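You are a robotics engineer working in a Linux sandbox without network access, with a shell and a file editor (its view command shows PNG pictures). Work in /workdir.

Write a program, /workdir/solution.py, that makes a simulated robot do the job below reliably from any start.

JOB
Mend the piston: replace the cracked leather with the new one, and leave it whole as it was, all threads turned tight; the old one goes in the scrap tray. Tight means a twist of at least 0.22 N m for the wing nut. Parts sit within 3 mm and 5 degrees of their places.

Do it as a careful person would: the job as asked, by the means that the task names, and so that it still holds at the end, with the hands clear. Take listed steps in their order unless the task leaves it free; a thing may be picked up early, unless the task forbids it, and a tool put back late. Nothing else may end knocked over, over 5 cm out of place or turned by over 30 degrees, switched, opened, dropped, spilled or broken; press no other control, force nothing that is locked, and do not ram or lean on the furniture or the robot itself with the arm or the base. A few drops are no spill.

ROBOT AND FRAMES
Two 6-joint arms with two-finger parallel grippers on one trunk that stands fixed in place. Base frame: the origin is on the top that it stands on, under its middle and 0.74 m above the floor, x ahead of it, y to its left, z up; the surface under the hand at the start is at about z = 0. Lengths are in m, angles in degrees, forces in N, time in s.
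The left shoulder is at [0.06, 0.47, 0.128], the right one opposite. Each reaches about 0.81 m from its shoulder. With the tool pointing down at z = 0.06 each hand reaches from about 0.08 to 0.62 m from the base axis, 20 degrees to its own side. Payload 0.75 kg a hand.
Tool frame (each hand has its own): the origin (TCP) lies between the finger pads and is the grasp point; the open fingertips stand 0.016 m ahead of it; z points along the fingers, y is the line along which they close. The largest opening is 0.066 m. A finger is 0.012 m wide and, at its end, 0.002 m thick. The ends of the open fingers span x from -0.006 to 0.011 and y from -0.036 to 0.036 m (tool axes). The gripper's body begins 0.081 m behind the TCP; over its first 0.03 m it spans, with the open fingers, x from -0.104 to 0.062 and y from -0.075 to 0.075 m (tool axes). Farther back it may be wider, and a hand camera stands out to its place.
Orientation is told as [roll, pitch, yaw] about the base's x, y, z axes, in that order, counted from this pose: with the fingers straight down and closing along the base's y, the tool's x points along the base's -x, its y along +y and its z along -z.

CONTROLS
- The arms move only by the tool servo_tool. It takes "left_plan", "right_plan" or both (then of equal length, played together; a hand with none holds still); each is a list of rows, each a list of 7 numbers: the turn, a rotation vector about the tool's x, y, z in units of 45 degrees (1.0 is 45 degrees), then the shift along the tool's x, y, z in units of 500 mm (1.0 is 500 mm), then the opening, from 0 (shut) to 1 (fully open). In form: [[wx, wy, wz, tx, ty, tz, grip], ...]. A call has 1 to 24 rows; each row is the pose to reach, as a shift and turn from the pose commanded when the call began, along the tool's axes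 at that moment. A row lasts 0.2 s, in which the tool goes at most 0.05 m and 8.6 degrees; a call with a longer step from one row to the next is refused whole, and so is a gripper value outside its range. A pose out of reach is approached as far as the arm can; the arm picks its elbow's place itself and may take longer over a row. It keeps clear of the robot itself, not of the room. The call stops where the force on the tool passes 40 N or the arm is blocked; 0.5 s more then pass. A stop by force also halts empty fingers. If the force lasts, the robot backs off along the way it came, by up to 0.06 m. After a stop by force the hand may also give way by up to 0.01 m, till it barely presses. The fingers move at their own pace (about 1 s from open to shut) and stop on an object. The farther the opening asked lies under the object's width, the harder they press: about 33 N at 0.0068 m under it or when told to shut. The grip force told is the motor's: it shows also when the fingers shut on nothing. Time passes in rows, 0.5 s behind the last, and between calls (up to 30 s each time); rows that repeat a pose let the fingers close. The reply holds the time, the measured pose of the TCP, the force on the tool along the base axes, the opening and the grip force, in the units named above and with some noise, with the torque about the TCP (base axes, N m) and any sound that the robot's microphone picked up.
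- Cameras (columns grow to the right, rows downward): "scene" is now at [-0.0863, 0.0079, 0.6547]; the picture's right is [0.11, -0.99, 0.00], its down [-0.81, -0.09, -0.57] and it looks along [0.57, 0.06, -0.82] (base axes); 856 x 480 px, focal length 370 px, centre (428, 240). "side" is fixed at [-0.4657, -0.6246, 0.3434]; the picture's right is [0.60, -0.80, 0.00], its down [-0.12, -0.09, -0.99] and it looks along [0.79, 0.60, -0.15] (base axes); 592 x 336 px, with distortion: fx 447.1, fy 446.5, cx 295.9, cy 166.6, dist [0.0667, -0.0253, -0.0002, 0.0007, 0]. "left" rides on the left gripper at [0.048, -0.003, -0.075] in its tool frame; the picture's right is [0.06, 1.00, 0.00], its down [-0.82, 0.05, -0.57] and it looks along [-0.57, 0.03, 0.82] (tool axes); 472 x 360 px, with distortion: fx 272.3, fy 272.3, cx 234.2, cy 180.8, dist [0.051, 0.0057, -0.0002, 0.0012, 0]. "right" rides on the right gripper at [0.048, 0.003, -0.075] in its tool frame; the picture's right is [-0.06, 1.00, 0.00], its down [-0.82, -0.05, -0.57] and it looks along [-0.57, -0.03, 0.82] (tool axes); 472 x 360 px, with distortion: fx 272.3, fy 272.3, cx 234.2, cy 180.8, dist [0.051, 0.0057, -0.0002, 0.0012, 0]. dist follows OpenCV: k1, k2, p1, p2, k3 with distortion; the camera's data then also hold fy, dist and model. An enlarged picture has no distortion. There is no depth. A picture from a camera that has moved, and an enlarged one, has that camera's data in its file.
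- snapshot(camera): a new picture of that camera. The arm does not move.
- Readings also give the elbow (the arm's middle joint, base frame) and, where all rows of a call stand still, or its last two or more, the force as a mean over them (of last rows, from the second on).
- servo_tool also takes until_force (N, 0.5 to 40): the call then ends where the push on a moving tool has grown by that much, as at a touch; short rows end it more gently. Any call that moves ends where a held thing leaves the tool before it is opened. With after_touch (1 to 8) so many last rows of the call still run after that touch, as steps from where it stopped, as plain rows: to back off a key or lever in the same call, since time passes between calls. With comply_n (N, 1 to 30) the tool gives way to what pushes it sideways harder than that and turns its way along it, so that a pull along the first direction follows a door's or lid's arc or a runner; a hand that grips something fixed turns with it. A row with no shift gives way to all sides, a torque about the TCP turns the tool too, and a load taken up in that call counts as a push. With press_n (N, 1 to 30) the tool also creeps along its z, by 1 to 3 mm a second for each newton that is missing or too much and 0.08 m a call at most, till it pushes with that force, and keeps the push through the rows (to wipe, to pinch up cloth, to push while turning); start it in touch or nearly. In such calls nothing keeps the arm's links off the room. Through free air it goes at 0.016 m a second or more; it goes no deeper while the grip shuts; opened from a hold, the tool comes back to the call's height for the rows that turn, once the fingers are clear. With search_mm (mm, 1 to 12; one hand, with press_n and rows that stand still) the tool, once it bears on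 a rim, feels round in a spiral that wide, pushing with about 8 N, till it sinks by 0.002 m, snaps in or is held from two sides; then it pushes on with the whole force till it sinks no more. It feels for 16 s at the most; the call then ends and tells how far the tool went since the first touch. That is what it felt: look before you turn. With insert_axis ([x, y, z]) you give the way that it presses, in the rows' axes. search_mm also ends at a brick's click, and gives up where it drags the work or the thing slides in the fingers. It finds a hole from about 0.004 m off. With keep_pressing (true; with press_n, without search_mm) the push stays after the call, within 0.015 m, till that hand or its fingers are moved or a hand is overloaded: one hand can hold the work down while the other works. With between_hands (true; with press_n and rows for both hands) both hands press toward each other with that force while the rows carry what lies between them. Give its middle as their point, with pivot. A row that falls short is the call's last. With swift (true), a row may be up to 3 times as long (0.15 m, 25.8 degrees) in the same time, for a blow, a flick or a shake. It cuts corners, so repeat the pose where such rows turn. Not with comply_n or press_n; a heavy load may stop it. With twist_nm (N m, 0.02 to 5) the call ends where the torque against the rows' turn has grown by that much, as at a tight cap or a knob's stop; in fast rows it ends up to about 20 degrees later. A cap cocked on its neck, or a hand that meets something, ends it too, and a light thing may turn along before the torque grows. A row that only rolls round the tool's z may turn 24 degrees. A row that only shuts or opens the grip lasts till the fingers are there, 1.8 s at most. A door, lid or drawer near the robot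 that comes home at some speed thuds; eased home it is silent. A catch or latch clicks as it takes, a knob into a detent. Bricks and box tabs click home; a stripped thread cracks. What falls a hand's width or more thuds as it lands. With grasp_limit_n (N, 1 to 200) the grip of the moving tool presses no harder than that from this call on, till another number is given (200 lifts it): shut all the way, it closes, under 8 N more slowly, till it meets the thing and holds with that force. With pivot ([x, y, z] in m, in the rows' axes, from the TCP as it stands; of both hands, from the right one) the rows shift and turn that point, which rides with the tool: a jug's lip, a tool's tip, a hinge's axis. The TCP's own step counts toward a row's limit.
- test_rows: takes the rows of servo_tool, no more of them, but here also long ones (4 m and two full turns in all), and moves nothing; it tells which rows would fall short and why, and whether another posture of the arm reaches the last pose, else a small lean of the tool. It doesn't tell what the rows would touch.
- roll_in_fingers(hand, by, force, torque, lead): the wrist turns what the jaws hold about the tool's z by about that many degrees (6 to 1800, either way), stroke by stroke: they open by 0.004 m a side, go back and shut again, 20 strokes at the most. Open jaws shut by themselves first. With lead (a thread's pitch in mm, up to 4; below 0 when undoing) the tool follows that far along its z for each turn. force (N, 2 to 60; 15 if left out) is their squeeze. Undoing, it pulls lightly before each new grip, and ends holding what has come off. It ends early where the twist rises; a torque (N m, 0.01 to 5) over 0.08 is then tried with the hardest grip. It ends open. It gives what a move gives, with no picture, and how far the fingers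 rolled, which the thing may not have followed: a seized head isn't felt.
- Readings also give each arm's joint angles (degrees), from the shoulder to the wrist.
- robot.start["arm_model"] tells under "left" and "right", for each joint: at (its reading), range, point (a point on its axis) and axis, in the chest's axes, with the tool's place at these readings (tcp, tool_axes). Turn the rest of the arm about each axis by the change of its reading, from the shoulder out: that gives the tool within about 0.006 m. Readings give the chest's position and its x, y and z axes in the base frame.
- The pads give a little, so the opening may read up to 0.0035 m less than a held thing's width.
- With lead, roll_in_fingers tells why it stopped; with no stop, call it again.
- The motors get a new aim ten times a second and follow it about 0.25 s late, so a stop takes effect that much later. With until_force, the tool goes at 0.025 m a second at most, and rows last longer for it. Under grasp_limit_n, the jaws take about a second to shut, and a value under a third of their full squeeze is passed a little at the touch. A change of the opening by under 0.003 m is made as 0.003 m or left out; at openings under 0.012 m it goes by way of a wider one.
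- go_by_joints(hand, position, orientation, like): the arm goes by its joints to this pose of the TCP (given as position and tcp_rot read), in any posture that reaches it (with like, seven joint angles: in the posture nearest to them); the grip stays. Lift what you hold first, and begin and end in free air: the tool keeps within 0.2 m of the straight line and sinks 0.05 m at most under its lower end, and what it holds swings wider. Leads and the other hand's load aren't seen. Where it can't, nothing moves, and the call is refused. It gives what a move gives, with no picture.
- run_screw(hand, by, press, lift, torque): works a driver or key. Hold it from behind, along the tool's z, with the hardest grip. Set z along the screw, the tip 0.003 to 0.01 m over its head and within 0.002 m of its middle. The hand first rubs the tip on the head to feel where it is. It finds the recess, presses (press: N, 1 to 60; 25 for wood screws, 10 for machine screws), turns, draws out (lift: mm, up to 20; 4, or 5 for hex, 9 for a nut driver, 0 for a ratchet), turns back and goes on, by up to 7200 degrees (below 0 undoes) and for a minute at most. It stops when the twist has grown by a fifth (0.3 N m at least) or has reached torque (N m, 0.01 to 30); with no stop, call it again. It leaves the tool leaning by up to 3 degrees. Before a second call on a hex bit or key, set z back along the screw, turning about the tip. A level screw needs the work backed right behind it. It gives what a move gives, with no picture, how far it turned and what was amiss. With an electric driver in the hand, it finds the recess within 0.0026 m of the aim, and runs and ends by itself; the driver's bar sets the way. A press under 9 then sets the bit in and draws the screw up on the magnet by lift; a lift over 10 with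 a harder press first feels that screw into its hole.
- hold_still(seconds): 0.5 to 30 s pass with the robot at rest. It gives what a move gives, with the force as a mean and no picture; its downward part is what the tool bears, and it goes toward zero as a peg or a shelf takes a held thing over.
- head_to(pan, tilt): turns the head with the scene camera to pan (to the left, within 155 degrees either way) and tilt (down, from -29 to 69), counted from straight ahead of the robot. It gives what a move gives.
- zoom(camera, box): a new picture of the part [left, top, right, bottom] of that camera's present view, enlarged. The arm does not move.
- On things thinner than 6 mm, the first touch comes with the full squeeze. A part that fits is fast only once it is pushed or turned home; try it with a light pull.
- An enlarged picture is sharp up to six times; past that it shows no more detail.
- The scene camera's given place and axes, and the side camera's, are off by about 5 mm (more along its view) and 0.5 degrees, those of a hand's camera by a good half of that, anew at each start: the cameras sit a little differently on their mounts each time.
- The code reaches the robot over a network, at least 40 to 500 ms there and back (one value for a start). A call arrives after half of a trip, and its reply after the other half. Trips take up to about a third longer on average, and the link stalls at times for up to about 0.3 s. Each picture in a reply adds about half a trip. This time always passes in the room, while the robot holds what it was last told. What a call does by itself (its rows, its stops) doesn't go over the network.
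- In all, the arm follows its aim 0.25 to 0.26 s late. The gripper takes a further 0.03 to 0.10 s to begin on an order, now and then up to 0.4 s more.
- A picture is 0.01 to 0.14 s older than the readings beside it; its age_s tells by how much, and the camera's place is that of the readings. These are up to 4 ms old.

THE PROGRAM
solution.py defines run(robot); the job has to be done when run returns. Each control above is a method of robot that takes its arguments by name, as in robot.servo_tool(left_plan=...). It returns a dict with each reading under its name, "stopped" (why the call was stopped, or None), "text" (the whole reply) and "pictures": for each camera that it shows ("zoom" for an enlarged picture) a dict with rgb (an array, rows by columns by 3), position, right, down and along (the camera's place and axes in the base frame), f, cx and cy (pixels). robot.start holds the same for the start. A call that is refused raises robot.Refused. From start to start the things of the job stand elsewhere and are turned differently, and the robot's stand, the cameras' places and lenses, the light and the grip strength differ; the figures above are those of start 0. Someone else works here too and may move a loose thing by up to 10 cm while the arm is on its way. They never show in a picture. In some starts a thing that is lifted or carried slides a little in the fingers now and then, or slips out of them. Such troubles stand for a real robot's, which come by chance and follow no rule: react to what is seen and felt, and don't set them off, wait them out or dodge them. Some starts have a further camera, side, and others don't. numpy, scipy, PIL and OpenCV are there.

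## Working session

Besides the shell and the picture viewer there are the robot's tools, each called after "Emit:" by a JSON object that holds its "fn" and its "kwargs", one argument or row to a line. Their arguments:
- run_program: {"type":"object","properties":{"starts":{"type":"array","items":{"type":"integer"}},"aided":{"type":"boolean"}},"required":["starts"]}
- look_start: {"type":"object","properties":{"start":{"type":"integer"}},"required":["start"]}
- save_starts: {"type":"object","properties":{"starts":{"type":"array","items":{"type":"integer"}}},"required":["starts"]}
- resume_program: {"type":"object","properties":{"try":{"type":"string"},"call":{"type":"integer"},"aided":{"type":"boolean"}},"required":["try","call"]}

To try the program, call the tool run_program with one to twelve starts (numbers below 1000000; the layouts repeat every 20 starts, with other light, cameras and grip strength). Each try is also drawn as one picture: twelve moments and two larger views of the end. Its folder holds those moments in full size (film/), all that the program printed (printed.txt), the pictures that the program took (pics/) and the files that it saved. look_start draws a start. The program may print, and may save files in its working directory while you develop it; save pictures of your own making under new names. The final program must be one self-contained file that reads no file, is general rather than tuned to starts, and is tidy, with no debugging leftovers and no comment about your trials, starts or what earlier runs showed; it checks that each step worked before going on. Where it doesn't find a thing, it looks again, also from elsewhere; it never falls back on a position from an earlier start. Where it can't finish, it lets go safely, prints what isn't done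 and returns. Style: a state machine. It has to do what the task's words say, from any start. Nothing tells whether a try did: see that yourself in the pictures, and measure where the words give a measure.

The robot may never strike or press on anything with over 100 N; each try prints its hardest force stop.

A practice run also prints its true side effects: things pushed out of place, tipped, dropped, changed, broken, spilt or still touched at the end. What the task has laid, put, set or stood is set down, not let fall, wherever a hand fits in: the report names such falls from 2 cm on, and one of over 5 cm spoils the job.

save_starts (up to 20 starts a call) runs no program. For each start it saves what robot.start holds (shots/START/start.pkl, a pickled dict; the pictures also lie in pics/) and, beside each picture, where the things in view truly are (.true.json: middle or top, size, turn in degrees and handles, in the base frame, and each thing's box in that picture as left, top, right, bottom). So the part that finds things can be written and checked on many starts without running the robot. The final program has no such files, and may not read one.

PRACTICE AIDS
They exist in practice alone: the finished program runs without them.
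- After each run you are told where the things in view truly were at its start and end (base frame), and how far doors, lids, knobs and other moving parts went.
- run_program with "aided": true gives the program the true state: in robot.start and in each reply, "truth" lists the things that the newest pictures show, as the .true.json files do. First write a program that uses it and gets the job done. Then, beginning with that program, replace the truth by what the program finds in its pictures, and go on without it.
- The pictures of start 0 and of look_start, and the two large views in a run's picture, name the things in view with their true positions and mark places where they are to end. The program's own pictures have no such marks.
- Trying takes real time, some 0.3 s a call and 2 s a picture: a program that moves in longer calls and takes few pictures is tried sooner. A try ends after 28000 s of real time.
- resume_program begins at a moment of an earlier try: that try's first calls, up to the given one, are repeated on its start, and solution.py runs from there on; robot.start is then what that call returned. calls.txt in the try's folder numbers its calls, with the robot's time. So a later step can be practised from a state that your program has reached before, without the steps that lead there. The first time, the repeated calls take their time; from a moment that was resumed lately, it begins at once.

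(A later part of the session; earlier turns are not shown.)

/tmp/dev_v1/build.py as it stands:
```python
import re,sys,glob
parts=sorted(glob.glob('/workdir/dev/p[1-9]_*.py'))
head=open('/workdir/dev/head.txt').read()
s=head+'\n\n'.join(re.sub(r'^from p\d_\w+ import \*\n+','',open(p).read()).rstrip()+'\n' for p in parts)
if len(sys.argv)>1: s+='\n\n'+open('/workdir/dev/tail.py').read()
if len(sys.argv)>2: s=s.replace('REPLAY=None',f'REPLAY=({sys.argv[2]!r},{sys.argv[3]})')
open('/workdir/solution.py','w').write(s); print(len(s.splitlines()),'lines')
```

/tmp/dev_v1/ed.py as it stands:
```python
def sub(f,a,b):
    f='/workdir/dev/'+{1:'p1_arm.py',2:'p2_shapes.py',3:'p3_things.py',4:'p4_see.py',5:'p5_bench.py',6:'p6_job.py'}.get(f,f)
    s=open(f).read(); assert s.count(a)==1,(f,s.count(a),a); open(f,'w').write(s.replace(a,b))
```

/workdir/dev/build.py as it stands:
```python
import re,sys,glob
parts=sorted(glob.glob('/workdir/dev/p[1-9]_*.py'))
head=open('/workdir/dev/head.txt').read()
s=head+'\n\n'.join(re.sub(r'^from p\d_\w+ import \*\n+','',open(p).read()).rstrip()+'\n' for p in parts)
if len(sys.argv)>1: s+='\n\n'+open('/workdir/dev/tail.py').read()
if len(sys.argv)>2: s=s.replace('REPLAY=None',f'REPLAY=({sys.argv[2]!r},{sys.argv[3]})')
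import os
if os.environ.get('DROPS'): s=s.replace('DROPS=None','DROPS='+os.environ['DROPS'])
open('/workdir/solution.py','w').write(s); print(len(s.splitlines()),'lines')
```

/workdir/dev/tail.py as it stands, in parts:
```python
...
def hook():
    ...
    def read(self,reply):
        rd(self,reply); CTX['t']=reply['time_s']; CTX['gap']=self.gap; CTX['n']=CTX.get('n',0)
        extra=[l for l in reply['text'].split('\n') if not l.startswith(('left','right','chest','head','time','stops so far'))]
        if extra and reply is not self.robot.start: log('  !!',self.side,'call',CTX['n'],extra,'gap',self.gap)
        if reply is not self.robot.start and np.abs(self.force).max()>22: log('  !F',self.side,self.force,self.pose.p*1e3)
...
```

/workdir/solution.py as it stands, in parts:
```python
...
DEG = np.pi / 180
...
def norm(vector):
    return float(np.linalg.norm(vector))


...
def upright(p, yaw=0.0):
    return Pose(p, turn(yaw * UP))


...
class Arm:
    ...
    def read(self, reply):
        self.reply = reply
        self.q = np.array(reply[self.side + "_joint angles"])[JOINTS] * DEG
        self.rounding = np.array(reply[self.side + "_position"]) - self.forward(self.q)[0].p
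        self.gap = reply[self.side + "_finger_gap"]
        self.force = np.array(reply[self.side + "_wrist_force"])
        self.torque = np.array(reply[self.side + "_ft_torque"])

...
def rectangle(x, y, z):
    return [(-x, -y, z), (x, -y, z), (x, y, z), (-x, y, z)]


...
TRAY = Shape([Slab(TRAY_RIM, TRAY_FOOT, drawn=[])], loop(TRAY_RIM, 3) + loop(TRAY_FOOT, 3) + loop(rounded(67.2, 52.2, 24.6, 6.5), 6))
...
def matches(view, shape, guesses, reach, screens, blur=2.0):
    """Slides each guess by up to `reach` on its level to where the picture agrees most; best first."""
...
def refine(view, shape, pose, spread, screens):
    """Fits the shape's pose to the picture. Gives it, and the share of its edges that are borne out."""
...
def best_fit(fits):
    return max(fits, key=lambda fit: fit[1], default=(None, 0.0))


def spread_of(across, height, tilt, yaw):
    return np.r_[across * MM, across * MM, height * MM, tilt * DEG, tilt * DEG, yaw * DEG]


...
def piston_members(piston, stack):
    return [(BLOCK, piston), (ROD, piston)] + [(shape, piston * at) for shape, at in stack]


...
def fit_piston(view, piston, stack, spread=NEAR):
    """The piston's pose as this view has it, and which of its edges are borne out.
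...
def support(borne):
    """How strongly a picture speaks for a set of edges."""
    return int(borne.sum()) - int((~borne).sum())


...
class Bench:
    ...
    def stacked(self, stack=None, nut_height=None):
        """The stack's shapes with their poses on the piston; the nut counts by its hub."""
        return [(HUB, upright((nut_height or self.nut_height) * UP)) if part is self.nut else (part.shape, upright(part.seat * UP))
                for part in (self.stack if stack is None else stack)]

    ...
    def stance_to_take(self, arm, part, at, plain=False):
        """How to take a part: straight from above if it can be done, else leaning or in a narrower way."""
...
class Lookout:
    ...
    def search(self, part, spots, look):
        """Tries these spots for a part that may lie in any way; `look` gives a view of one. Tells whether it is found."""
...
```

```bash
cd /workdir/dev; DROPS="{'wing nut':1,'weight':1,'spreader':1,'cracked leather':1,'new leather':1,'p':.4}" python3 build.py d; cat p4_see.py
```

```text
1997 lines
from p3_things import *


# ---------------------------------------------------------------- seeing

def zoom(robot, camera, local, radius):
    """An enlarged picture of a ball around a point, given in the camera's frame."""
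    plain = robot.start["pictures"][camera]
    size = np.array(plain["rgb"].shape[1::-1])
    half = size / 2 * np.clip(2 * plain["f"] * radius / local[2] / size[1], 1 / 6, 1)
    middle = np.clip(local[:2] / local[2] * plain["f"] + [plain["cx"], plain["cy"]], half, size - half)
    box = np.round(np.r_[middle - half, middle + half]).astype(int)
    return robot.zoom(camera=camera, box=box.tolist())["pictures"]["zoom"]


def hand_view(arm, centre, radius):
    """The hand camera's view of a ball around this point of the bench."""
    picture = zoom(arm.robot, arm.side, (arm.pose * arm.mount).into(centre), radius)
    read_tool = camera_pose(picture) * arm.read_mount.inverse()
    hand = arm.pose * arm.forward(arm.q)[0].moved(arm.rounding).inverse() * read_tool
    view = View(picture, hand * arm.mount)
    view.hand = hand
    view.screens = [(fingers(arm.gap), hand)] + ([(arm.load.shape, hand * arm.held)] if arm.load else [])
    return view


def nudged(pose, x):
    return pose.moved(x[:3], x[3:6])


def matches(view, shape, guesses, reach, screens, blur=2.0):
    """Slides each guess by up to `reach` on its level to where the picture agrees most; best first."""
    guesses = [guess for guess in guesses if view.scale(guess.p) > 0 and view.shows(view.pixels(guess.p), -40)]
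    span = int(reach * np.median([view.scale(guess.p) for guess in guesses])) + 1 if guesses else 0
    found = []
    for guess in guesses:
        edges = placed(shape.outline(guess, view.pose.p, screens), guess)
        if len(edges) > 40:
            score, shift = view.best_shift(edges, span, blur)
            middle = edges[:, :3].mean(0)
            found.append((score, guess.moved(view.on_level(view.pixels(middle) + shift, middle[2]) - middle)))
    return sorted(found, key=lambda match: -match[0])


def refine(view, shape, pose, spread, screens):
    """Fits the shape's pose to the picture. Gives it, and the share of its edges that are borne out."""
    x, borne = np.zeros(6), []
    for spans in ((5, 4, 3), (3, 2, 2)):
        edges = shape.outline(nudged(pose, x), view.pose.p, screens)
        if len(edges) < 40:
            return pose, 0.0
        x, borne = view.fit(lambda x: placed(edges, nudged(pose, x)), x, spread, spans)
    pixels, normals = view.drawn(placed(edges, nudged(pose, x)))
    return nudged(pose, x), float(evenly(normals)[view.shows(pixels)] @ borne)


def best_fit(fits):
    return max(fits, key=lambda fit: fit[1], default=(None, 0.0))


def spread_of(across, height, tilt, yaw):
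    return np.r_[across * MM, across * MM, height * MM, tilt * DEG, tilt * DEG, yaw * DEG]


def turned(pose, step, whole=180):
    return [pose * upright([0, 0, 0], angle * DEG) for angle in np.arange(0, whole, step)]


def around(pose, step, count):
    """Poses on a level grid, `count` steps to each side."""
    steps = np.arange(-count, count + 1) * step
    return [pose.moved([x, y, 0]) for x in steps for y in steps]


def find_standing(view, shape, guesses, reach, screens, spread, tries=3, spin=90):
    """The pose of a round part or of the nut near one of the guesses, and the share of its edges that are borne out.

    The nut may be turned by up to `spin` degrees.
    """
    spins = [upright([0, 0, 0], angle * DEG) for angle in (range(-spin, spin, 6) if shape is NUT else [0])]
    return best_fit(refine(view, shape, closer, spread, screens)
                    for _, pose in matches(view, HUB if shape is NUT else shape, guesses, reach, screens)[:tries]
                    for _, closer in matches(view, shape, [pose * spin for spin in spins], 3 * MM, screens, 1.5)[:1])


def lying(shape, spot):
    """The shape at a spot, lying in all sorts of ways."""
    poses = []
    for tilt, spin in product(np.linspace(0, np.pi, 11), np.arange(8 if shape is NUT else 1) * np.pi / 8):
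        for yaw in np.linspace(0, 2 * np.pi, max(1, round(24 * np.sin(tilt))), endpoint=False):
            R = turn(yaw * UP) @ turn([0, tilt, 0]) @ turn(spin * UP)
            poses.append(Pose(spot - R @ shape.middle - ((shape.skin - shape.middle) @ R[2]).min() * UP, R))
    return poses


def wobbles(view, shape, pose, angle):
    """The pose, and the pose turned a little about the shape's middle, or nearer to the camera or farther."""
    middle = pose.out(shape.middle)
    turns = [turn(sign * angle * axis) for axis in np.eye(3) for sign in (-1, 1)]
    return ([Pose(middle + R @ (pose.p - middle), R @ pose.R) for R in turns]
            + [pose.moved(share * angle * (middle - view.pose.p)) for share in (0, -0.2, 0.2)])


def find_lying(view, shape, guesses, reach, screens, tries=10):
    """The pose of a part that may lie in any way, near one of the guesses, and the share of its edges that are borne out."""
    fits = []
    for _, pose in matches(view, shape, guesses, reach, [], 3.0)[:tries]:
        for angle, blur in ((8, 3.0), (6, 2.0), (4, 2.0), (3, 1.5)):
            pose = next((pose for _, pose in matches(view, shape, wobbles(view, shape, pose, angle * DEG), 2.5 * MM, screens, blur)), pose)
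        fits.append(refine(view, shape, pose, spread_of(10, 10, 8, 8), screens))
    return max(fits, key=lambda fit: (fit[1] - 0.5) * len(shape.outline(fit[0], view.pose.p, screens)), default=(None, 0.0))


def share_apart(view, shape, pose, things):
    """The share of a shape's outline that shows, and does not run along an edge of one of the things."""
    eye = view.pose.p
    own, ways = view.drawn(placed(shape.outline(pose, eye, view.screens + things), pose))
    theirs, their_ways = view.drawn(np.vstack([placed(thing.outline(at, eye), at) for thing, at in things]))
    along = (np.linalg.norm(own[:, None] - theirs, axis=-1) < 3.5 * MM * view.scale(pose.p)) & (np.abs(ways @ their_ways.T) > 0.96)
    return np.sum(~along.any(1)) / len(shape.outline(pose, eye))


def resting(view, shape, pose, things):
    """The pose, slid along the line of sight until it rests on the table or on one of the things; None if it cannot."""
    slides, ray = np.arange(-40, 41) * MM, pose.p - view.pose.p
    skins = pose.out(shape.skin[::3]) + slides[:, None, None] * ray / norm(ray)
    sunk = np.any([solid.holds(at.into(skins) / MM) for thing, at in things for solid in thing.solids], axis=0).mean(1) > 0.03
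    sunk |= skins[..., 2].min(1) < 0
    rests = slides[:-1][~sunk[:-1] & sunk[1:]]
    return pose.moved(min(rests, key=abs) * ray / norm(ray)) if len(rests) else None


def find_held(view, shape, held):
    """The pose of a part between the fingers, which may have slid, tipped or turned since it was at `held`."""
    pinch = Pose([0, 0, TIP - 6 * MM])
    guesses = [view.hand * pinch.moved([0, 0, slide * MM], [0, tip * DEG, 0]) * pinch.inverse() * held
               for slide in (-3, -1, 0, 1, 3, 6) for tip in (-16, -8, -3, 0, 3, 8, 16)]
    pose, borne = find_standing(view, shape, guesses, 6 * MM, view.screens[:1], spread_of(3, 3, 3, 6), 10 if shape is CUP else 4, 36)
    return view.hand.inverse() * pose if pose else held, borne


def fit_fingertips(view, gap):
    """Where the camera truly sits on the hand: its shift from where it was thought to."""
    tips = [placed(fingertip_edges(side, gap), view.hand) for side in (-1, 1)]
    lead = np.vstack([np.tile(view.best_shift(tip, 32, 1.5)[1], (len(tip), 1)) for tip in tips])
    edges = np.vstack(tips)
    x, borne = view.fit(lambda x: edges - np.r_[view.hand.R @ x, 0, 0, 0], np.zeros(3), [10 * MM] * 3, (4, 3, 2), lead)
    return x, borne.mean()


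def piston_members(piston, stack):
    return [(BLOCK, piston), (ROD, piston)] + [(shape, piston * at) for shape, at in stack]


def piston_edges(view, piston, stack):
    """The edges of the block and of all that stands on it, in the piston's frame."""
    members = piston_members(piston, stack)
    edges = [placed(shape.outline(at, view.pose.p, members[:i] + members[i + 1:] + view.screens), piston.inverse() * at)
             for i, (shape, at) in enumerate(members)]
    return edges[0], np.vstack(edges[1:])


WIDE, NEAR = spread_of(40, 40, 4, 4), spread_of(4, 4, 0.7, 0.7)


def fit_piston(view, piston, stack, spread=NEAR):
    """The piston's pose as this view has it, and which of its edges are borne out.

    `stack` lists (shape, pose on the piston). WIDE allows for an arm that is not calibrated.
    """
    block, tall = piston_edges(view, piston, stack)
    x, wide = np.zeros(6), spread is WIDE
    if wide:
        tries = [np.r_[share * (view.pose.p - piston.p), yaw * DEG * UP]
                 for yaw in range(-10, 11, 2) for share in (-0.06, -0.03, 0, 0.03, 0.06)]
        found = [view.best_shift(placed(block, nudged(piston, t)), 90) for t in tries]
        best = int(np.argmax([score for score, _ in found]))
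        x, _ = view.fit(lambda x: placed(block, nudged(piston, x)), tries[best], spread, (8, 6, 4, 3), found[best][1])
    edges = np.vstack([block, tall])
    shares = np.clip((edges[:, 2:3] - 30 * MM) / (90 * MM), 0, 1)
    _, foot = view.best_shift(placed(block, nudged(piston, x)), 10, 1.5)
    shear = view.best_shear(placed(edges, nudged(piston, x)), shares, 40 if wide else 14, foot)
    x, borne = view.fit(lambda x: placed(edges, nudged(piston, x)), x, spread, (4, 3, 2, 2), foot + shares * shear)
    return nudged(piston, x), borne


def support(borne):
    """How strongly a picture speaks for a set of edges."""
    return int(borne.sum()) - int((~borne).sum())


def warmth(rgb):
    """How far a colour leans to orange."""
    return np.log((rgb[..., 0] + 8.0) / (rgb[..., 2] + 8.0))


def is_orange(view, cup):
    """Tells the new leather from the old, by its colour against what lies around it."""
    def colours(points):
        u, v = np.clip(np.round(view.pixels(points)), 0, view.size - 1).astype(int).T
        return warmth(view.rgb[v, u])
    around_it = circle(cup.out(CUP.middle), 0.05, 60)[:, :3]
    return np.median(colours(cup.out(CUP.skin))) - np.percentile(colours(around_it), 25) > 0.28


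def red_patches(view):
    """Guesses of the tray's pose, from patches of red on the table; largest first."""
    red, green, blue = np.moveaxis(np.log(cv2.blur(view.rgb, (3, 3)) + 8.0), -1, 0)
    redness = (red - green) - 1.3 * np.maximum(green - blue - np.median(green - blue), 0)
    count, labels, stats, _ = cv2.connectedComponentsWithStats((redness - np.median(red - green) > 0.4).astype(np.uint8))
    guesses = []
    for label in 1 + np.argsort(-stats[1:, cv2.CC_STAT_AREA])[:4]:
        points = view.on_level(np.argwhere(labels == label)[:, ::-1], 0.014)[:, :2]
        middle, sides, _ = cv2.minAreaRect(points.astype(np.float32))
        if 0.05 < min(sides) and max(sides) < 0.22:
            guesses.append(upright([*middle, 0]))
    return guesses


def newcomers(before, view, known):
    """The pixels at which something small has turned up since before, other than the known things; the clearest first."""
    grid = np.moveaxis(np.mgrid[-0.1:0.66:0.002, -0.5:0.5:0.002], 0, -1)
    grid = np.dstack([grid, np.full(grid.shape[:2], 0.01)])

    def seen(one, image):
        return cv2.remap(image.astype(np.float32), one.pixels(grid).astype(np.float32), None, cv2.INTER_LINEAR)

    def contrast(image):
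        ground = ndimage.median_filter(image[::4, ::4], (15, 15, 1)).repeat(4, 0).repeat(4, 1)[:len(grid)]
        return np.linalg.norm(cv2.GaussianBlur(image - ground, (0, 0), 1.2), axis=-1)
    free = np.pad(np.ones(view.size[::-1] - 20, np.uint8), 10)
    for shape, pose in known:
        cv2.fillConvexPoly(free, cv2.convexHull(np.int32(view.pixels(pose.out(shape.outline(pose, view.pose.p)[:, :3])))), 0)
    then, now = (np.log(seen(one, one.rgb) + 20) for one in (before, view))
    strength = np.minimum(contrast(now - then), contrast(now)) * seen(view, cv2.erode(free, np.ones((5, 5), np.uint8)))
    strength = cv2.GaussianBlur(strength, (0, 0), 9)
    peaks = (strength == ndimage.maximum_filter(strength, 21)) & (strength > 0.045)
    return view.pixels(grid[peaks][np.argsort(-strength[peaks])])
```

Emit:
{"fn": "run_program", "kwargs": {
  "starts": [16,1,5,9,13,18],
  "aided": true
}}

```text
start 16: the program ran to its end; ended at 993 s after 520 calls; force stops 0; side effects: none; picture: runs/034_start16/film.png
truly, at the start (base frame, m): new leather middle [0.149, 0.227, 0.009], turned -78.0 degrees; brass spreader middle [0.22, 0.05, 0.079], turned -90.0 degrees; iron valve weight middle [0.22, 0.05, 0.099], turned -90.0 degrees; wing nut middle [0.22, 0.05, 0.12], turned -90.0 degrees; cracked leather middle [0.22, 0.05, 0.071], turned -90.0 degrees; scrap tray top [0.18, -0.267, 0.004], turned -109.0 degrees; piston leaflet middle [0.546, 0.128, 0.133], turned -74.0 degrees; scrap tray middle [0.18, -0.267, 0.013], turned -109.0 degrees
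truly, at the end (base frame, m): new leather middle [0.22, 0.049, 0.071], turned -32.0 degrees; brass spreader middle [0.22, 0.049, 0.079], turned -140.0 degrees; iron valve weight middle [0.221, 0.049, 0.099], turned -43.0 degrees; wing nut middle [0.22, 0.05, 0.12], turned 162.0 degrees; cracked leather middle [0.182, -0.266, 0.013], turned 178.0 degrees; scrap tray top [0.18, -0.267, 0.004], turned -109.0 degrees; scrap tray middle [0.18, -0.267, 0.013], turned -109.0 degrees; piston leaflet middle [0.546, 0.128, 0.133], turned -74.0 degrees
Trouble: the wing nut has left the left hand
Trouble: the weight has left the left hand
Trouble: the spreader has left the left hand
The piston is mended.

start 1: the program ran to its end; ended at 1003 s after 568 calls; force stops 0; side effects: none; picture: runs/034_start1/film.png
truly, at the start (base frame, m): new leather middle [0.367, 0.173, 0.009], turned 31.0 degrees; brass spreader middle [0.32, 0.05, 0.079], turned -90.0 degrees; iron valve weight middle [0.32, 0.05, 0.099], turned -90.0 degrees; wing nut middle [0.32, 0.05, 0.12], turned -90.0 degrees; cracked leather middle [0.32, 0.05, 0.071], turned -90.0 degrees; scrap tray top [0.456, -0.225, 0.004], turned -91.0 degrees; scrap tray middle [0.456, -0.225, 0.013], turned -91.0 degrees; piston leaflet middle [0.654, 0.119, 0.133], turned -106.0 degrees
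truly, at the end (base frame, m): new leather middle [0.321, 0.05, 0.071], turned -58.0 degrees; brass spreader middle [0.321, 0.049, 0.079], turned -68.0 degrees; iron valve weight middle [0.321, 0.051, 0.099], turned 178.0 degrees; wing nut middle [0.32, 0.05, 0.12], turned 14.0 degrees; cracked leather middle [0.458, -0.226, 0.013], turned 107.0 degrees; scrap tray top [0.456, -0.225, 0.004], turned -91.0 degrees; scrap tray middle [0.456, -0.225, 0.013], turned -91.0 degrees
Trouble: the weight has left the left hand
Trouble: the new leather has left the left hand
Trouble: the new leather is not where it was
Trouble: the spreader has left the left hand
Trouble: the wing nut has left the left hand
The piston is mended.

start 5: the program ran to its end; ended at 1327 s after 733 calls; force stops 0; side effects: none; picture: runs/034_start5/film.png
truly, at the start (base frame, m): new leather middle [0.407, 0.064, 0.009], turned 50.0 degrees; brass spreader middle [0.32, 0.0, 0.079], turned -90.0 degrees; iron valve weight middle [0.32, 0.0, 0.099], turned -90.0 degrees; wing nut middle [0.32, 0.0, 0.12], turned -90.0 degrees; cracked leather middle [0.32, 0.0, 0.071], turned -90.0 degrees; scrap tray top [0.417, -0.264, 0.004], turned -79.0 degrees; scrap tray middle [0.417, -0.264, 0.013], turned -79.0 degrees; piston leaflet middle [0.628, 0.121, 0.133], turned -100.0 degrees
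truly, at the end (base frame, m): new leather middle [0.32, 0.0, 0.071], turned 141.0 degrees; brass spreader middle [0.32, -0.001, 0.079], turned -144.0 degrees; iron valve weight middle [0.32, -0.001, 0.099], turned -78.0 degrees; wing nut middle [0.32, 0.0, 0.12], turned -11.0 degrees; cracked leather middle [0.418, -0.263, 0.013], turned -24.0 degrees; scrap tray top [0.417, -0.264, 0.004], turned -79.0 degrees; scrap tray middle [0.417, -0.264, 0.013], turned -79.0 degrees
Trouble: the weight has left the left hand
Trouble: the cracked leather has left the right hand
Trouble: the new leather has left the left hand
Trouble: the spreader has left the left hand
Trouble: the wing nut has left the left hand
The piston is mended.

start 9: the program ran to its end; ended at 889 s after 465 calls; force stops 0; side effects: none; picture: runs/034_start9/film.png
truly, at the start (base frame, m): new leather middle [0.379, 0.026, 0.009], turned 1.0 degrees; brass spreader middle [0.27, 0.0, 0.079], turned -90.0 degrees; iron valve weight middle [0.27, 0.0, 0.099], turned -90.0 degrees; wing nut middle [0.27, 0.0, 0.12], turned -90.0 degrees; cracked leather middle [0.27, 0.0, 0.071], turned -90.0 degrees; scrap tray top [0.339, -0.283, 0.004], turned -105.0 degrees; scrap tray middle [0.339, -0.283, 0.013], turned -105.0 degrees; piston leaflet middle [0.567, 0.114, 0.133], turned -79.0 degrees
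truly, at the end (base frame, m): new leather middle [0.271, 0.0, 0.071], turned 13.0 degrees; brass spreader middle [0.27, 0.001, 0.079], turned -122.0 degrees; iron valve weight middle [0.27, 0.0, 0.099], turned -138.0 degrees; wing nut middle [0.27, 0.0, 0.12], turned -14.0 degrees; cracked leather middle [0.338, -0.282, 0.013], turned 135.0 degrees; scrap tray top [0.339, -0.283, 0.004], turned -105.0 degrees; scrap tray middle [0.339, -0.283, 0.013], turned -105.0 degrees
Trouble: the wing nut has left the left hand
Trouble: the weight has left the left hand
Trouble: the spreader has left the left hand
Trouble: the cracked leather is not where it was
The piston is mended.

start 13: the program ran to its end; ended at 870 s after 522 calls; force stops 0; side effects: none; picture: runs/034_start13/film.png
truly, at the start (base frame, m): new leather middle [0.382, -0.063, 0.009], turned -87.0 degrees; brass spreader middle [0.32, 0.05, 0.079], turned -90.0 degrees; iron valve weight middle [0.32, 0.05, 0.099], turned -90.0 degrees; wing nut middle [0.32, 0.05, 0.12], turned -90.0 degrees; cracked leather middle [0.32, 0.05, 0.071], turned -90.0 degrees; scrap tray top [0.28, -0.266, 0.004], turned -72.0 degrees; scrap tray middle [0.28, -0.266, 0.013], turned -72.0 degrees; piston leaflet middle [0.66, 0.161, 0.133], turned -80.0 degrees
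truly, at the end (base frame, m): new leather middle [0.319, 0.051, 0.071], turned -31.0 degrees; brass spreader middle [0.321, 0.05, 0.079], turned -116.0 degrees; iron valve weight middle [0.32, 0.05, 0.099], turned -106.0 degrees; wing nut middle [0.32, 0.05, 0.12], turned 6.0 degrees; cracked leather middle [0.283, -0.265, 0.013], turned 151.0 degrees; scrap tray top [0.28, -0.266, 0.004], turned -72.0 degrees; scrap tray middle [0.28, -0.266, 0.013], turned -72.0 degrees
Trouble: the spreader has left the left hand
The piston is mended.

start 18: the program ran to its end; ended at 1136 s after 623 calls; force stops 0; side effects: none; picture: runs/034_start18/film.png
truly, at the start (base frame, m): new leather middle [0.14, 0.016, 0.009], turned 51.0 degrees; brass spreader middle [0.27, 0.0, 0.079], turned -90.0 degrees; iron valve weight middle [0.27, 0.0, 0.099], turned -90.0 degrees; wing nut middle [0.27, 0.0, 0.12], turned -90.0 degrees; cracked leather middle [0.27, 0.0, 0.071], turned -90.0 degrees; scrap tray top [0.22, -0.199, 0.004], turned -123.0 degrees; scrap tray middle [0.22, -0.199, 0.013], turned -123.0 degrees; piston leaflet middle [0.603, 0.043, 0.133], turned -106.0 degrees
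truly, at the end (base frame, m): new leather middle [0.27, 0.0, 0.071], turned 118.0 degrees; brass spreader middle [0.27, -0.001, 0.079], turned -97.0 degrees; iron valve weight middle [0.27, -0.001, 0.099], turned 66.0 degrees; wing nut middle [0.27, 0.0, 0.12], turned 28.0 degrees; cracked leather middle [0.222, -0.194, 0.013], turned -3.0 degrees; scrap tray top [0.22, -0.199, 0.004], turned -123.0 degrees; scrap tray middle [0.22, -0.199, 0.013], turned -123.0 degrees
Trouble: the cracked leather has left the left hand
Trouble: the spreader has left the left hand
Trouble: the weight has left the left hand
Trouble: the wing nut has left the left hand
The piston is mended.
```

```bash
cd /workdir/dev; python3 build.py; python3 - <<'E'
import ast,re,collections
src=open('/workdir/solution.py').read(); t=ast.parse(src)
defs=collections.defaultdict(list); uses=collections.Counter()
for n in ast.walk(t):
    if isinstance(n,(ast.FunctionDef,ast.ClassDef)): defs[n.name].append(n.lineno)
    elif isinstance(n,ast.Name):
        if isinstance(n.ctx,ast.Store): defs[n.id].append(n.lineno)
        else: uses[n.id]+=1
    elif isinstance(n,ast.Attribute):
        if isinstance(n.ctx,ast.Store): defs[n.attr].append(n.lineno)
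        else: uses[n.attr]+=1
    elif isinstance(n,ast.alias): defs[n.asname or n.name].append(0)
print('unused',[(k,v) for k,v in defs.items() if not uses[k] and not k.startswith('_')])
# unused locals/args per function
for f in ast.walk(t):
    if isinstance(f,ast.FunctionDef):
        st={n.id for n in ast.walk(f) if isinstance(n,ast.Name) and isinstance(n.ctx,ast.Store)}|{a.arg for a in f.args.args}
        ld={n.id for n in ast.walk(f) if isinstance(n,ast.Name) and isinstance(n.ctx,ast.Load)}
        u=st-ld-{'_','self'}
        if u: print(f.name,f.lineno,u)
print(max(map(len,src.splitlines())), sum(len(l)>140 for l in src.splitlines()))
print([l for l in src.splitlines() if re.search(r'\b(trial|debug|TODO|open\(|pickle|truth|earlier|run \d)',l)])
E
grep -n "print(" ../solution.py
```

```text
1876 lines
unused [('force', [171])]
red_patches 919 {'count'}
edges 421 {'eye'}
148 7
[]
1352:                print("Trouble:", trouble)
1355:        print("Not done: " + "; ".join(self.undone()) if self.undone() else "The piston is mended.")
1527:            print("The wing nut is tight before it is down.")
1554:                    print("Trouble:", trouble)
```

View /workdir/runs/034_start9/film.png

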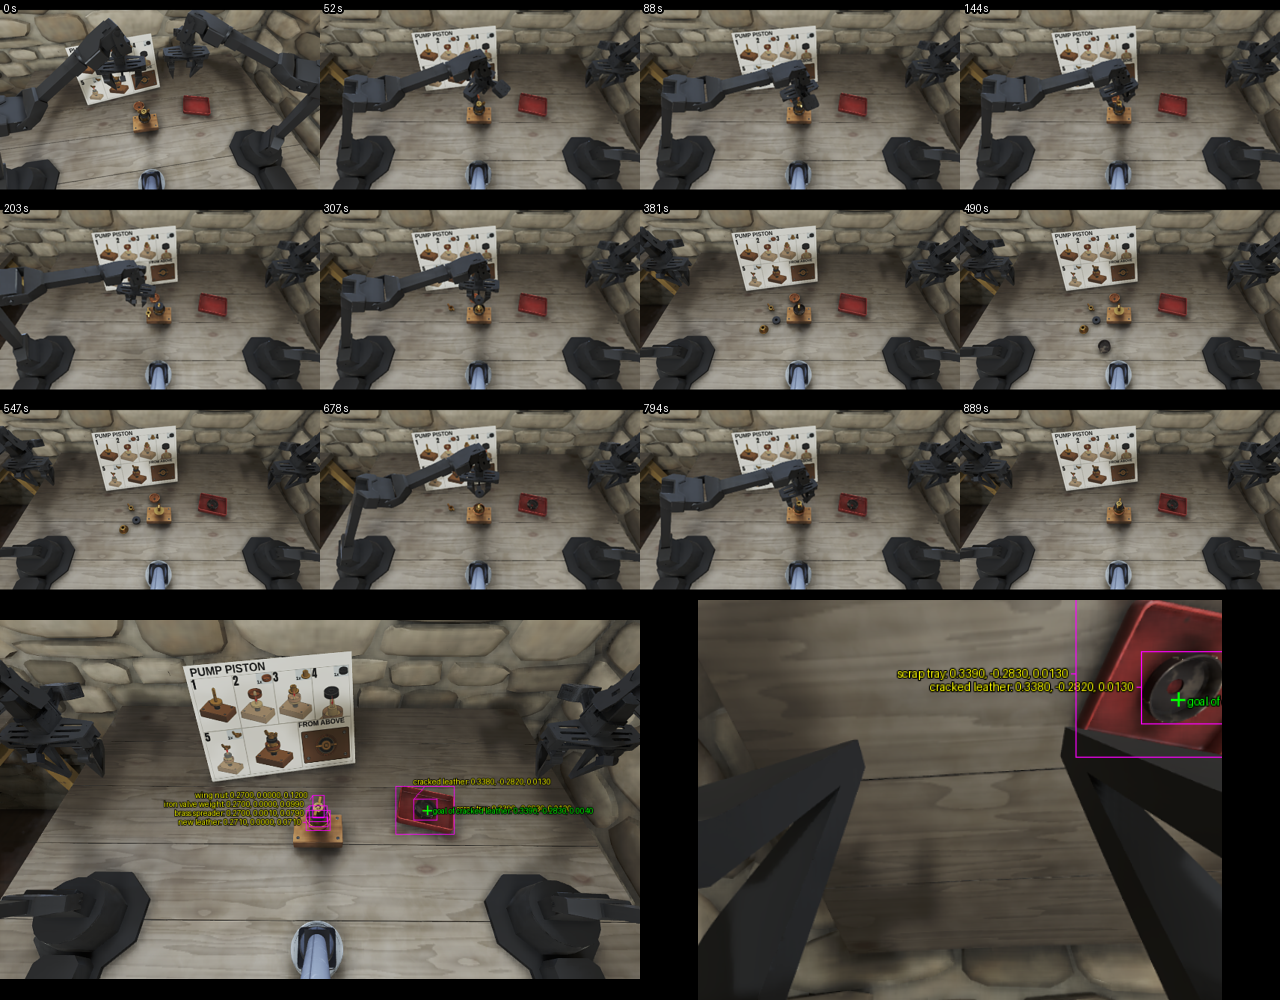

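```bash
cd /workdir/dev; awk 'length>140{print FILENAME":"FNR": "$0}' p[1-6]_*.py; cat ed.py
```

```text
p3_things.py:44:     arcs = [(corner, (180 + 90 * i + step) * DEG) for i, corner in enumerate(rectangle(x - radius, y - radius, z)) for step in (0, 30, 60, 90)]
p5_bench.py:79:         return piston_members(self.piston, self.stacked()) + [(part.shape, part.pose) for part in self.parts if part.pose and part is not but]
p5_bench.py:84:         if not part.pose.tumbled and norm((part.pose.p - self.piston.p)[:2]) < 0.008 and all(part.seat > under.seat for under in self.stack):
p5_bench.py:142:                           cost + 0.002 * (room < 0.02) + (0.006 + 0.0003 * lean) * (lean > 0)) for yaw in yaws for side in {1, -1 if lean else 1}]
p5_bench.py:186:             take = put and self.stance_to_take(taker, part, upright(centres[index], (put.hand * arm.footing).yaw), plain=part is not self.old)
p6_job.py:78:             bench.stack, bench.nut_height = max(options, key=lambda option: support(fit_piston(view, bench.piston, bench.stacked(*option))[1]))
p6_job.py:279:         fits = [refine(view, TRAY, pose, spread_of(10, 5, 1, 3), view.screens) for _, pose in matches(view, TRAY, guesses, 0.025, view.screens)[:3]]
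def sub(f,a,b):
    f='/workdir/dev/'+{1:'p1_arm.py',2:'p2_shapes.py',3:'p3_things.py',4:'p4_see.py',5:'p5_bench.py',6:'p6_job.py'}.get(f,f)
    s=open(f).read(); assert s.count(a)==1,(f,s.count(a),a); open(f,'w').write(s.replace(a,b))
```

```bash
cd /workdir/dev; cat > _e.py <<'E'
from ed import sub
sub(1,'''        self.force = np.array(reply[self.side + "_wrist_force"])\n''','')
sub('tail.py','''rd(self,reply); CTX['t']''','''rd(self,reply); self.force=np.array(reply[self.side+'_wrist_force']); CTX['t']''')
sub(4,'count, labels, stats, _ =','_, labels, stats, _ =')
sub(3,'''    arcs = [(corner, (180 + 90 * i + step) * DEG) for i, corner in enumerate(rectangle(x - radius, y - radius, z)) for step in (0, 30, 60, 90)]
''','''    arcs = [(corner, (180 + 90 * i + step) * DEG)
            for i, corner in enumerate(rectangle(x - radius, y - radius, z)) for step in (0, 30, 60, 90)]
''')
sub(5,'''        return piston_members(self.piston, self.stacked()) + [(part.shape, part.pose) for part in self.parts if part.pose and part is not but]
''','''        loose = [(part.shape, part.pose) for part in self.parts if part.pose and part is not but]
        return piston_members(self.piston, self.stacked()) + loose
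''')
sub(5,'''        if not part.pose.tumbled and norm((part.pose.p - self.piston.p)[:2]) < 0.008 and all(part.seat > under.seat for under in self.stack):
''','''        on_axis = not part.pose.tumbled and norm((part.pose.p - self.piston.p)[:2]) < 0.008
        if on_axis and all(part.seat > under.seat for under in self.stack):
''')
sub(5,'''(0.006 + 0.0003 * lean) * (lean > 0)) for yaw in yaws for side in {1, -1 if lean else 1}]
''','''(0.006 + 0.0003 * lean) * (lean > 0))
                   for yaw in yaws for side in {1, -1 if lean else 1}]
''')
sub(5,'''            take = put and self.stance_to_take(taker, part, upright(centres[index], (put.hand * arm.footing).yaw), plain=part is not self.old)
''','''            take = put and self.stance_to_take(taker, part, upright(centres[index], (put.hand * arm.footing).yaw),
                                               plain=part is not self.old)
''')
sub(6,'''            bench.stack, bench.nut_height = max(options, key=lambda option: support(fit_piston(view, bench.piston, bench.stacked(*option))[1]))
''','''            supports = [support(fit_piston(view, bench.piston, bench.stacked(*option))[1]) for option in options]
            bench.stack, bench.nut_height = options[np.argmax(supports)]
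''')
sub(6,'''        fits = [refine(view, TRAY, pose, spread_of(10, 5, 1, 3), view.screens) for _, pose in matches(view, TRAY, guesses, 0.025, view.screens)[:3]]
        tray, borne = best_fit(fits)
''','''        tray, borne = best_fit(refine(view, TRAY, pose, spread_of(10, 5, 1, 3), view.screens)
                               for _, pose in matches(view, TRAY, guesses, 0.025, view.screens)[:3])
''')
sub(6,'''            print("The wing nut is tight before it is down.")
            self.troubles += 1
''','''            print("Trouble: the wing nut has jammed before it is down")
            self.tight = False
            self.troubles += 1
''')
E
python3 _e.py; python3 build.py d; python3 -c "import ast;ast.parse(open('/workdir/solution.py').read())"
```

```text
2003 lines
```

Emit:
{"fn": "run_program", "kwargs": {
  "starts": [56,57,58,59,60,61,62,63,64,65,66,67]
}}

```text
start 56: the program ran to its end; ended at 658 s after 394 calls; force stops 0; side effects: none; picture: runs/035_start56/film.png
truly, at the start (base frame, m): new leather middle [0.149, 0.227, 0.009], turned -78.0 degrees; brass spreader middle [0.22, 0.05, 0.079], turned -90.0 degrees; iron valve weight middle [0.22, 0.05, 0.099], turned -90.0 degrees; wing nut middle [0.22, 0.05, 0.12], turned -90.0 degrees; cracked leather middle [0.22, 0.05, 0.071], turned -90.0 degrees; scrap tray top [0.18, -0.267, 0.004], turned -109.0 degrees; piston leaflet middle [0.546, 0.128, 0.133], turned -74.0 degrees; scrap tray middle [0.18, -0.267, 0.013], turned -109.0 degrees
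truly, at the end (base frame, m): new leather middle [0.221, 0.049, 0.071], turned -15.0 degrees; brass spreader middle [0.221, 0.049, 0.079], turned -99.0 degrees; iron valve weight middle [0.221, 0.05, 0.099], turned -82.0 degrees; wing nut middle [0.22, 0.05, 0.12], turned 179.0 degrees; cracked leather middle [0.178, -0.265, 0.013], turned -125.0 degrees; scrap tray top [0.18, -0.267, 0.004], turned -109.0 degrees; scrap tray middle [0.18, -0.267, 0.013], turned -109.0 degrees; piston leaflet middle [0.546, 0.128, 0.133], turned -74.0 degrees
The piston is mended.

start 57: the program ran to its end; ended at 896 s after 498 calls; force stops 0; side effects: none; picture: runs/035_start57/film.png
truly, at the start (base frame, m): new leather middle [0.123, 0.088, 0.009], turned -57.0 degrees; brass spreader middle [0.27, 0.0, 0.079], turned -90.0 degrees; iron valve weight middle [0.27, 0.0, 0.099], turned -90.0 degrees; wing nut middle [0.27, 0.0, 0.12], turned -90.0 degrees; cracked leather middle [0.27, 0.0, 0.071], turned -90.0 degrees; scrap tray top [0.231, -0.215, 0.004], turned -76.0 degrees; scrap tray middle [0.231, -0.215, 0.013], turned -76.0 degrees; piston leaflet middle [0.59, -0.02, 0.133], turned -106.0 degrees
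truly, at the end (base frame, m): new leather middle [0.271, 0.001, 0.071], turned 11.0 degrees; brass spreader middle [0.27, 0.001, 0.079], turned -88.0 degrees; iron valve weight middle [0.27, 0.001, 0.099], turned -132.0 degrees; wing nut middle [0.27, 0.0, 0.12], turned -14.0 degrees; cracked leather middle [0.231, -0.211, 0.013], turned 133.0 degrees; scrap tray top [0.231, -0.215, 0.004], turned -76.0 degrees; scrap tray middle [0.231, -0.215, 0.013], turned -76.0 degrees
Trouble: the weight is not where it was
The piston is mended.

start 58: the program ran to its end; ended at 805 s after 454 calls; force stops 0; side effects: none; picture: runs/035_start58/film.png
truly, at the start (base frame, m): new leather middle [0.14, 0.016, 0.009], turned 51.0 degrees; brass spreader middle [0.27, 0.0, 0.079], turned -90.0 degrees; iron valve weight middle [0.27, 0.0, 0.099], turned -90.0 degrees; wing nut middle [0.27, 0.0, 0.12], turned -90.0 degrees; cracked leather middle [0.27, 0.0, 0.071], turned -90.0 degrees; scrap tray top [0.22, -0.199, 0.004], turned -123.0 degrees; scrap tray middle [0.22, -0.199, 0.013], turned -123.0 degrees; piston leaflet middle [0.603, 0.043, 0.133], turned -106.0 degrees
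truly, at the end (base frame, m): new leather middle [0.271, 0.0, 0.071], turned 121.0 degrees; brass spreader middle [0.271, 0.0, 0.079], turned -95.0 degrees; iron valve weight middle [0.27, -0.001, 0.099], turned -79.0 degrees; wing nut middle [0.27, 0.0, 0.12], turned 2.0 degrees; cracked leather middle [0.219, -0.192, 0.013], turned -46.0 degrees; scrap tray top [0.22, -0.199, 0.004], turned -123.0 degrees; scrap tray middle [0.22, -0.199, 0.013], turned -123.0 degrees
Trouble: the cracked leather is not where it was
The piston is mended.

start 59: the program ran to its end; ended at 643 s after 387 calls; force stops 0; side effects: none; picture: runs/035_start59/film.png
truly, at the start (base frame, m): new leather middle [0.378, 0.227, 0.009], turned 171.0 degrees; brass spreader middle [0.32, 0.05, 0.079], turned -90.0 degrees; iron valve weight middle [0.32, 0.05, 0.099], turned -90.0 degrees; wing nut middle [0.32, 0.05, 0.12], turned -90.0 degrees; cracked leather middle [0.32, 0.05, 0.071], turned -90.0 degrees; scrap tray top [0.327, -0.23, 0.004], turned -68.0 degrees; scrap tray middle [0.327, -0.23, 0.013], turned -68.0 degrees; piston leaflet middle [0.63, -0.063, 0.133], turned -102.0 degrees
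truly, at the end (base frame, m): new leather middle [0.321, 0.049, 0.071], turned -140.0 degrees; brass spreader middle [0.32, 0.051, 0.079], turned -100.0 degrees; iron valve weight middle [0.321, 0.05, 0.099], turned -85.0 degrees; wing nut middle [0.32, 0.05, 0.12], turned 12.0 degrees; cracked leather middle [0.327, -0.23, 0.013], turned 140.0 degrees; scrap tray top [0.327, -0.23, 0.004], turned -68.0 degrees; scrap tray middle [0.327, -0.23, 0.013], turned -68.0 degrees
The piston is mended.

start 60: the program ran to its end; ended at 818 s after 430 calls; force stops 0; side effects: none; picture: runs/035_start60/film.png
truly, at the start (base frame, m): new leather middle [0.258, 0.278, 0.009], turned 70.0 degrees; brass spreader middle [0.27, 0.05, 0.079], turned -90.0 degrees; iron valve weight middle [0.27, 0.05, 0.099], turned -90.0 degrees; wing nut middle [0.27, 0.05, 0.12], turned -90.0 degrees; cracked leather middle [0.27, 0.05, 0.071], turned -90.0 degrees; scrap tray top [0.255, -0.112, 0.004], turned -103.0 degrees; scrap tray middle [0.255, -0.112, 0.013], turned -103.0 degrees; piston leaflet middle [0.566, -0.022, 0.133], turned -99.0 degrees
truly, at the end (base frame, m): new leather middle [0.27, 0.051, 0.071], turned 110.0 degrees; brass spreader middle [0.27, 0.05, 0.079], turned -90.0 degrees; iron valve weight middle [0.271, 0.05, 0.099], turned -72.0 degrees; wing nut middle [0.27, 0.05, 0.12], turned -171.0 degrees; cracked leather middle [0.256, -0.11, 0.013], turned 144.0 degrees; scrap tray top [0.255, -0.112, 0.004], turned -103.0 degrees; scrap tray middle [0.255, -0.112, 0.013], turned -103.0 degrees
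Trouble: the weight has left the left hand
The piston is mended.

start 61: the program ran to its end; ended at 750 s after 400 calls; force stops 0; side effects: none; picture: runs/035_start61/film.png
truly, at the start (base frame, m): new leather middle [0.367, 0.173, 0.009], turned 31.0 degrees; brass spreader middle [0.32, 0.05, 0.079], turned -90.0 degrees; iron valve weight middle [0.32, 0.05, 0.099], turned -90.0 degrees; wing nut middle [0.32, 0.05, 0.12], turned -90.0 degrees; cracked leather middle [0.32, 0.05, 0.071], turned -90.0 degrees; scrap tray top [0.455, -0.225, 0.004], turned -91.0 degrees; scrap tray middle [0.455, -0.225, 0.013], turned -91.0 degrees; piston leaflet middle [0.654, 0.119, 0.133], turned -106.0 degrees
truly, at the end (base frame, m): new leather middle [0.32, 0.049, 0.071], turned 96.0 degrees; brass spreader middle [0.321, 0.05, 0.079], turned -94.0 degrees; iron valve weight middle [0.32, 0.05, 0.099], turned -90.0 degrees; wing nut middle [0.32, 0.05, 0.12], turned 6.0 degrees; cracked leather middle [0.457, -0.225, 0.013], turned 119.0 degrees; scrap tray top [0.455, -0.225, 0.004], turned -91.0 degrees; scrap tray middle [0.455, -0.225, 0.013], turned -91.0 degrees
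The piston is mended.

start 62: the program ran to its end; ended at 784 s after 442 calls; force stops 0; side effects: none; picture: runs/035_start62/film.png
truly, at the start (base frame, m): new leather middle [0.219, 0.227, 0.009], turned 127.0 degrees; brass spreader middle [0.32, 0.1, 0.079], turned -90.0 degrees; iron valve weight middle [0.32, 0.1, 0.099], turned -90.0 degrees; wing nut middle [0.32, 0.1, 0.12], turned -90.0 degrees; cracked leather middle [0.32, 0.1, 0.071], turned -90.0 degrees; scrap tray top [0.377, -0.099, 0.004], turned -101.0 degrees
truly, at the end (base frame, m): new leather middle [0.321, 0.099, 0.071], turned -171.0 degrees; brass spreader middle [0.321, 0.1, 0.079], turned 3.0 degrees; iron valve weight middle [0.321, 0.1, 0.099], turned -103.0 degrees; wing nut middle [0.32, 0.1, 0.12], turned 13.0 degrees; cracked leather middle [0.379, -0.096, 0.013], turned 101.0 degrees; scrap tray top [0.377, -0.099, 0.004], turned -101.0 degrees; scrap tray middle [0.377, -0.099, 0.013], turned -101.0 degrees
Trouble: the spreader is not where it was
The piston is mended.

start 63: the program ran to its end; ended at 683 s after 401 calls; force stops 0; side effects: none; picture: runs/035_start63/film.png
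truly, at the start (base frame, m): new leather middle [0.301, 0.217, 0.009], turned -128.0 degrees; brass spreader middle [0.32, 0.05, 0.079], turned -90.0 degrees; iron valve weight middle [0.32, 0.05, 0.099], turned -90.0 degrees; wing nut middle [0.32, 0.05, 0.12], turned -90.0 degrees; cracked leather middle [0.32, 0.05, 0.071], turned -90.0 degrees; scrap tray top [0.264, -0.163, 0.004], turned -89.0 degrees; scrap tray middle [0.264, -0.163, 0.013], turned -89.0 degrees; piston leaflet middle [0.528, 0.11, 0.133], turned -86.0 degrees
truly, at the end (base frame, m): new leather middle [0.32, 0.049, 0.071], turned -81.0 degrees; brass spreader middle [0.32, 0.049, 0.079], turned -103.0 degrees; iron valve weight middle [0.32, 0.049, 0.099], turned -87.0 degrees; wing nut middle [0.32, 0.05, 0.12], turned -5.0 degrees; cracked leather middle [0.265, -0.163, 0.013], turned 86.0 degrees; scrap tray top [0.264, -0.163, 0.004], turned -89.0 degrees; scrap tray middle [0.264, -0.163, 0.013], turned -89.0 degrees; piston leaflet middle [0.528, 0.11, 0.133], turned -86.0 degrees
The piston is mended.

start 64: the program ran to its end; ended at 778 s after 474 calls; force stops 0; side effects: none; picture: runs/035_start64/film.png
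truly, at the start (base frame, m): new leather middle [0.224, 0.243, 0.009], turned 37.0 degrees; brass spreader middle [0.27, 0.0, 0.079], turned -90.0 degrees; iron valve weight middle [0.27, 0.0, 0.099], turned -90.0 degrees; wing nut middle [0.27, 0.0, 0.12], turned -90.0 degrees; cracked leather middle [0.27, 0.0, 0.071], turned -90.0 degrees; scrap tray top [0.295, -0.211, 0.004], turned -59.0 degrees; scrap tray middle [0.295, -0.211, 0.013], turned -59.0 degrees; piston leaflet middle [0.602, -0.013, 0.133], turned -87.0 degrees
truly, at the end (base frame, m): new leather middle [0.27, 0.001, 0.071], turned 92.0 degrees; brass spreader middle [0.271, 0.0, 0.079], turned -95.0 degrees; iron valve weight middle [0.27, 0.001, 0.099], turned -79.0 degrees; wing nut middle [0.27, 0.0, 0.12], turned -13.0 degrees; cracked leather middle [0.296, -0.209, 0.013], turned 156.0 degrees; scrap tray top [0.295, -0.211, 0.004], turned -59.0 degrees; scrap tray middle [0.295, -0.211, 0.013], turned -59.0 degrees
Trouble: the spreader is not where it was
The piston is mended.

start 65: the program ran to its end; ended at 728 s after 420 calls; force stops 0; side effects: none; picture: runs/035_start65/film.png
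truly, at the start (base frame, m): new leather middle [0.407, 0.064, 0.009], turned 50.0 degrees; brass spreader middle [0.32, 0.0, 0.079], turned -90.0 degrees; iron valve weight middle [0.32, 0.0, 0.099], turned -90.0 degrees; wing nut middle [0.32, 0.0, 0.12], turned -90.0 degrees; cracked leather middle [0.32, 0.0, 0.071], turned -90.0 degrees; scrap tray top [0.417, -0.264, 0.004], turned -79.0 degrees; scrap tray middle [0.417, -0.264, 0.013], turned -79.0 degrees; piston leaflet middle [0.628, 0.121, 0.133], turned -100.0 degrees
truly, at the end (base frame, m): new leather middle [0.321, 0.0, 0.071], turned 47.0 degrees; brass spreader middle [0.32, -0.001, 0.079], turned -72.0 degrees; iron valve weight middle [0.32, 0.001, 0.099], turned -76.0 degrees; wing nut middle [0.32, 0.0, 0.12], turned 6.0 degrees; cracked leather middle [0.419, -0.264, 0.013], turned 138.0 degrees; scrap tray top [0.417, -0.264, 0.004], turned -79.0 degrees; scrap tray middle [0.417, -0.264, 0.013], turned -79.0 degrees
The piston is mended.

start 66: the program ran to its end; ended at 450 s after 138 calls; force stops 0; side effects: none; picture: runs/035_start66/film.png
truly, at the start (base frame, m): new leather middle [0.116, 0.306, 0.009], turned 133.0 degrees; brass spreader middle [0.17, 0.15, 0.079], turned -90.0 degrees; iron valve weight middle [0.17, 0.15, 0.099], turned -90.0 degrees; wing nut middle [0.17, 0.15, 0.12], turned -90.0 degrees; cracked leather middle [0.17, 0.15, 0.071], turned -90.0 degrees; scrap tray top [0.164, -0.12, 0.004], turned -116.0 degrees; piston leaflet middle [0.444, 0.212, 0.133], turned -87.0 degrees
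truly, at the end (base frame, m): new leather middle [0.116, 0.306, 0.009], turned 133.0 degrees; brass spreader middle [0.17, 0.15, 0.079], turned -90.0 degrees; iron valve weight middle [0.17, 0.15, 0.099], turned -90.0 degrees; wing nut middle [0.15, 0.365, 0.012], turned -105.0 degrees; cracked leather middle [0.17, 0.15, 0.071], turned -90.0 degrees; scrap tray top [0.164, -0.12, 0.004], turned -116.0 degrees; piston leaflet middle [0.444, 0.212, 0.133], turned -87.0 degrees; scrap tray middle [0.164, -0.12, 0.013], turned -116.0 degrees
Trouble: the wing nut has left the left hand
Trouble: the left hand does not get to its place
Trouble: the left hand cannot reach [0.3 0.1 0.2]
Trouble: the left hand cannot reach [0.3 0.1 0.2]
Trouble: the left hand cannot reach [0.3 0.1 0.2]
Trouble: the left hand cannot reach [0.3 0.1 0.2]
Trouble: the left hand cannot reach [0.3 0.1 0.2]
Trouble: the left hand cannot reach [0.3 0.1 0.2]
Trouble: the left hand cannot reach [0.3 0.1 0.2]
Trouble: the left hand cannot reach [0.3 0.1 0.2]
Trouble: the left hand cannot reach [0.3 0.1 0.2]
Trouble: the left hand cannot reach [0.3 0.1 0.2]
Trouble: the left hand cannot reach [0.3 0.1 0.2]
Trouble: the left hand cannot reach [0.3 0.1 0.2]
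Trouble: the left hand cannot reach [0.3 0.1 0.2]
Trouble: the left hand cannot reach [0.3 0.1 0.2]
Trouble: the left hand cannot reach [0.3 0.1 0.2]
Trouble: the left hand cannot reach [0.3 0.1 0.2]
Trouble: the left hand cannot reach [0.3 0.1 0.2]
Trouble: the left hand cannot reach [0.3 0.1 0.2]
Trouble: the left hand cannot reach [0.3 0.1 0.2]
Trouble: the left hand cannot reach [0.3 0.1 0.2]
Not done: the new leather is not on the piston; the wing nut is not on the piston; the cracked leather is not in the tray; the wing nut is not tight

start 67: the program ran to its end; ended at 841 s after 424 calls; force stops 0; side effects: none; picture: runs/035_start67/film.png
truly, at the start (base frame, m): new leather middle [0.203, 0.2, 0.009], turned 34.0 degrees; brass spreader middle [0.22, 0.0, 0.079], turned -90.0 degrees; iron valve weight middle [0.22, 0.0, 0.099], turned -90.0 degrees; wing nut middle [0.22, 0.0, 0.12], turned -90.0 degrees; cracked leather middle [0.22, 0.0, 0.071], turned -90.0 degrees; scrap tray top [0.232, -0.163, 0.004], turned -100.0 degrees; scrap tray middle [0.232, -0.163, 0.013], turned -100.0 degrees; piston leaflet middle [0.489, 0.084, 0.133], turned -82.0 degrees
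truly, at the end (base frame, m): new leather middle [0.221, -0.001, 0.071], turned 80.0 degrees; brass spreader middle [0.22, 0.0, 0.079], turned -81.0 degrees; iron valve weight middle [0.22, 0.0, 0.099], turned -58.0 degrees; wing nut middle [0.22, 0.0, 0.12], turned -3.0 degrees; cracked leather middle [0.235, -0.162, 0.013], turned -89.0 degrees; scrap tray top [0.232, -0.163, 0.004], turned -100.0 degrees; scrap tray middle [0.232, -0.163, 0.013], turned -100.0 degrees
Trouble: the weight is not where it was
The piston is mended.
```

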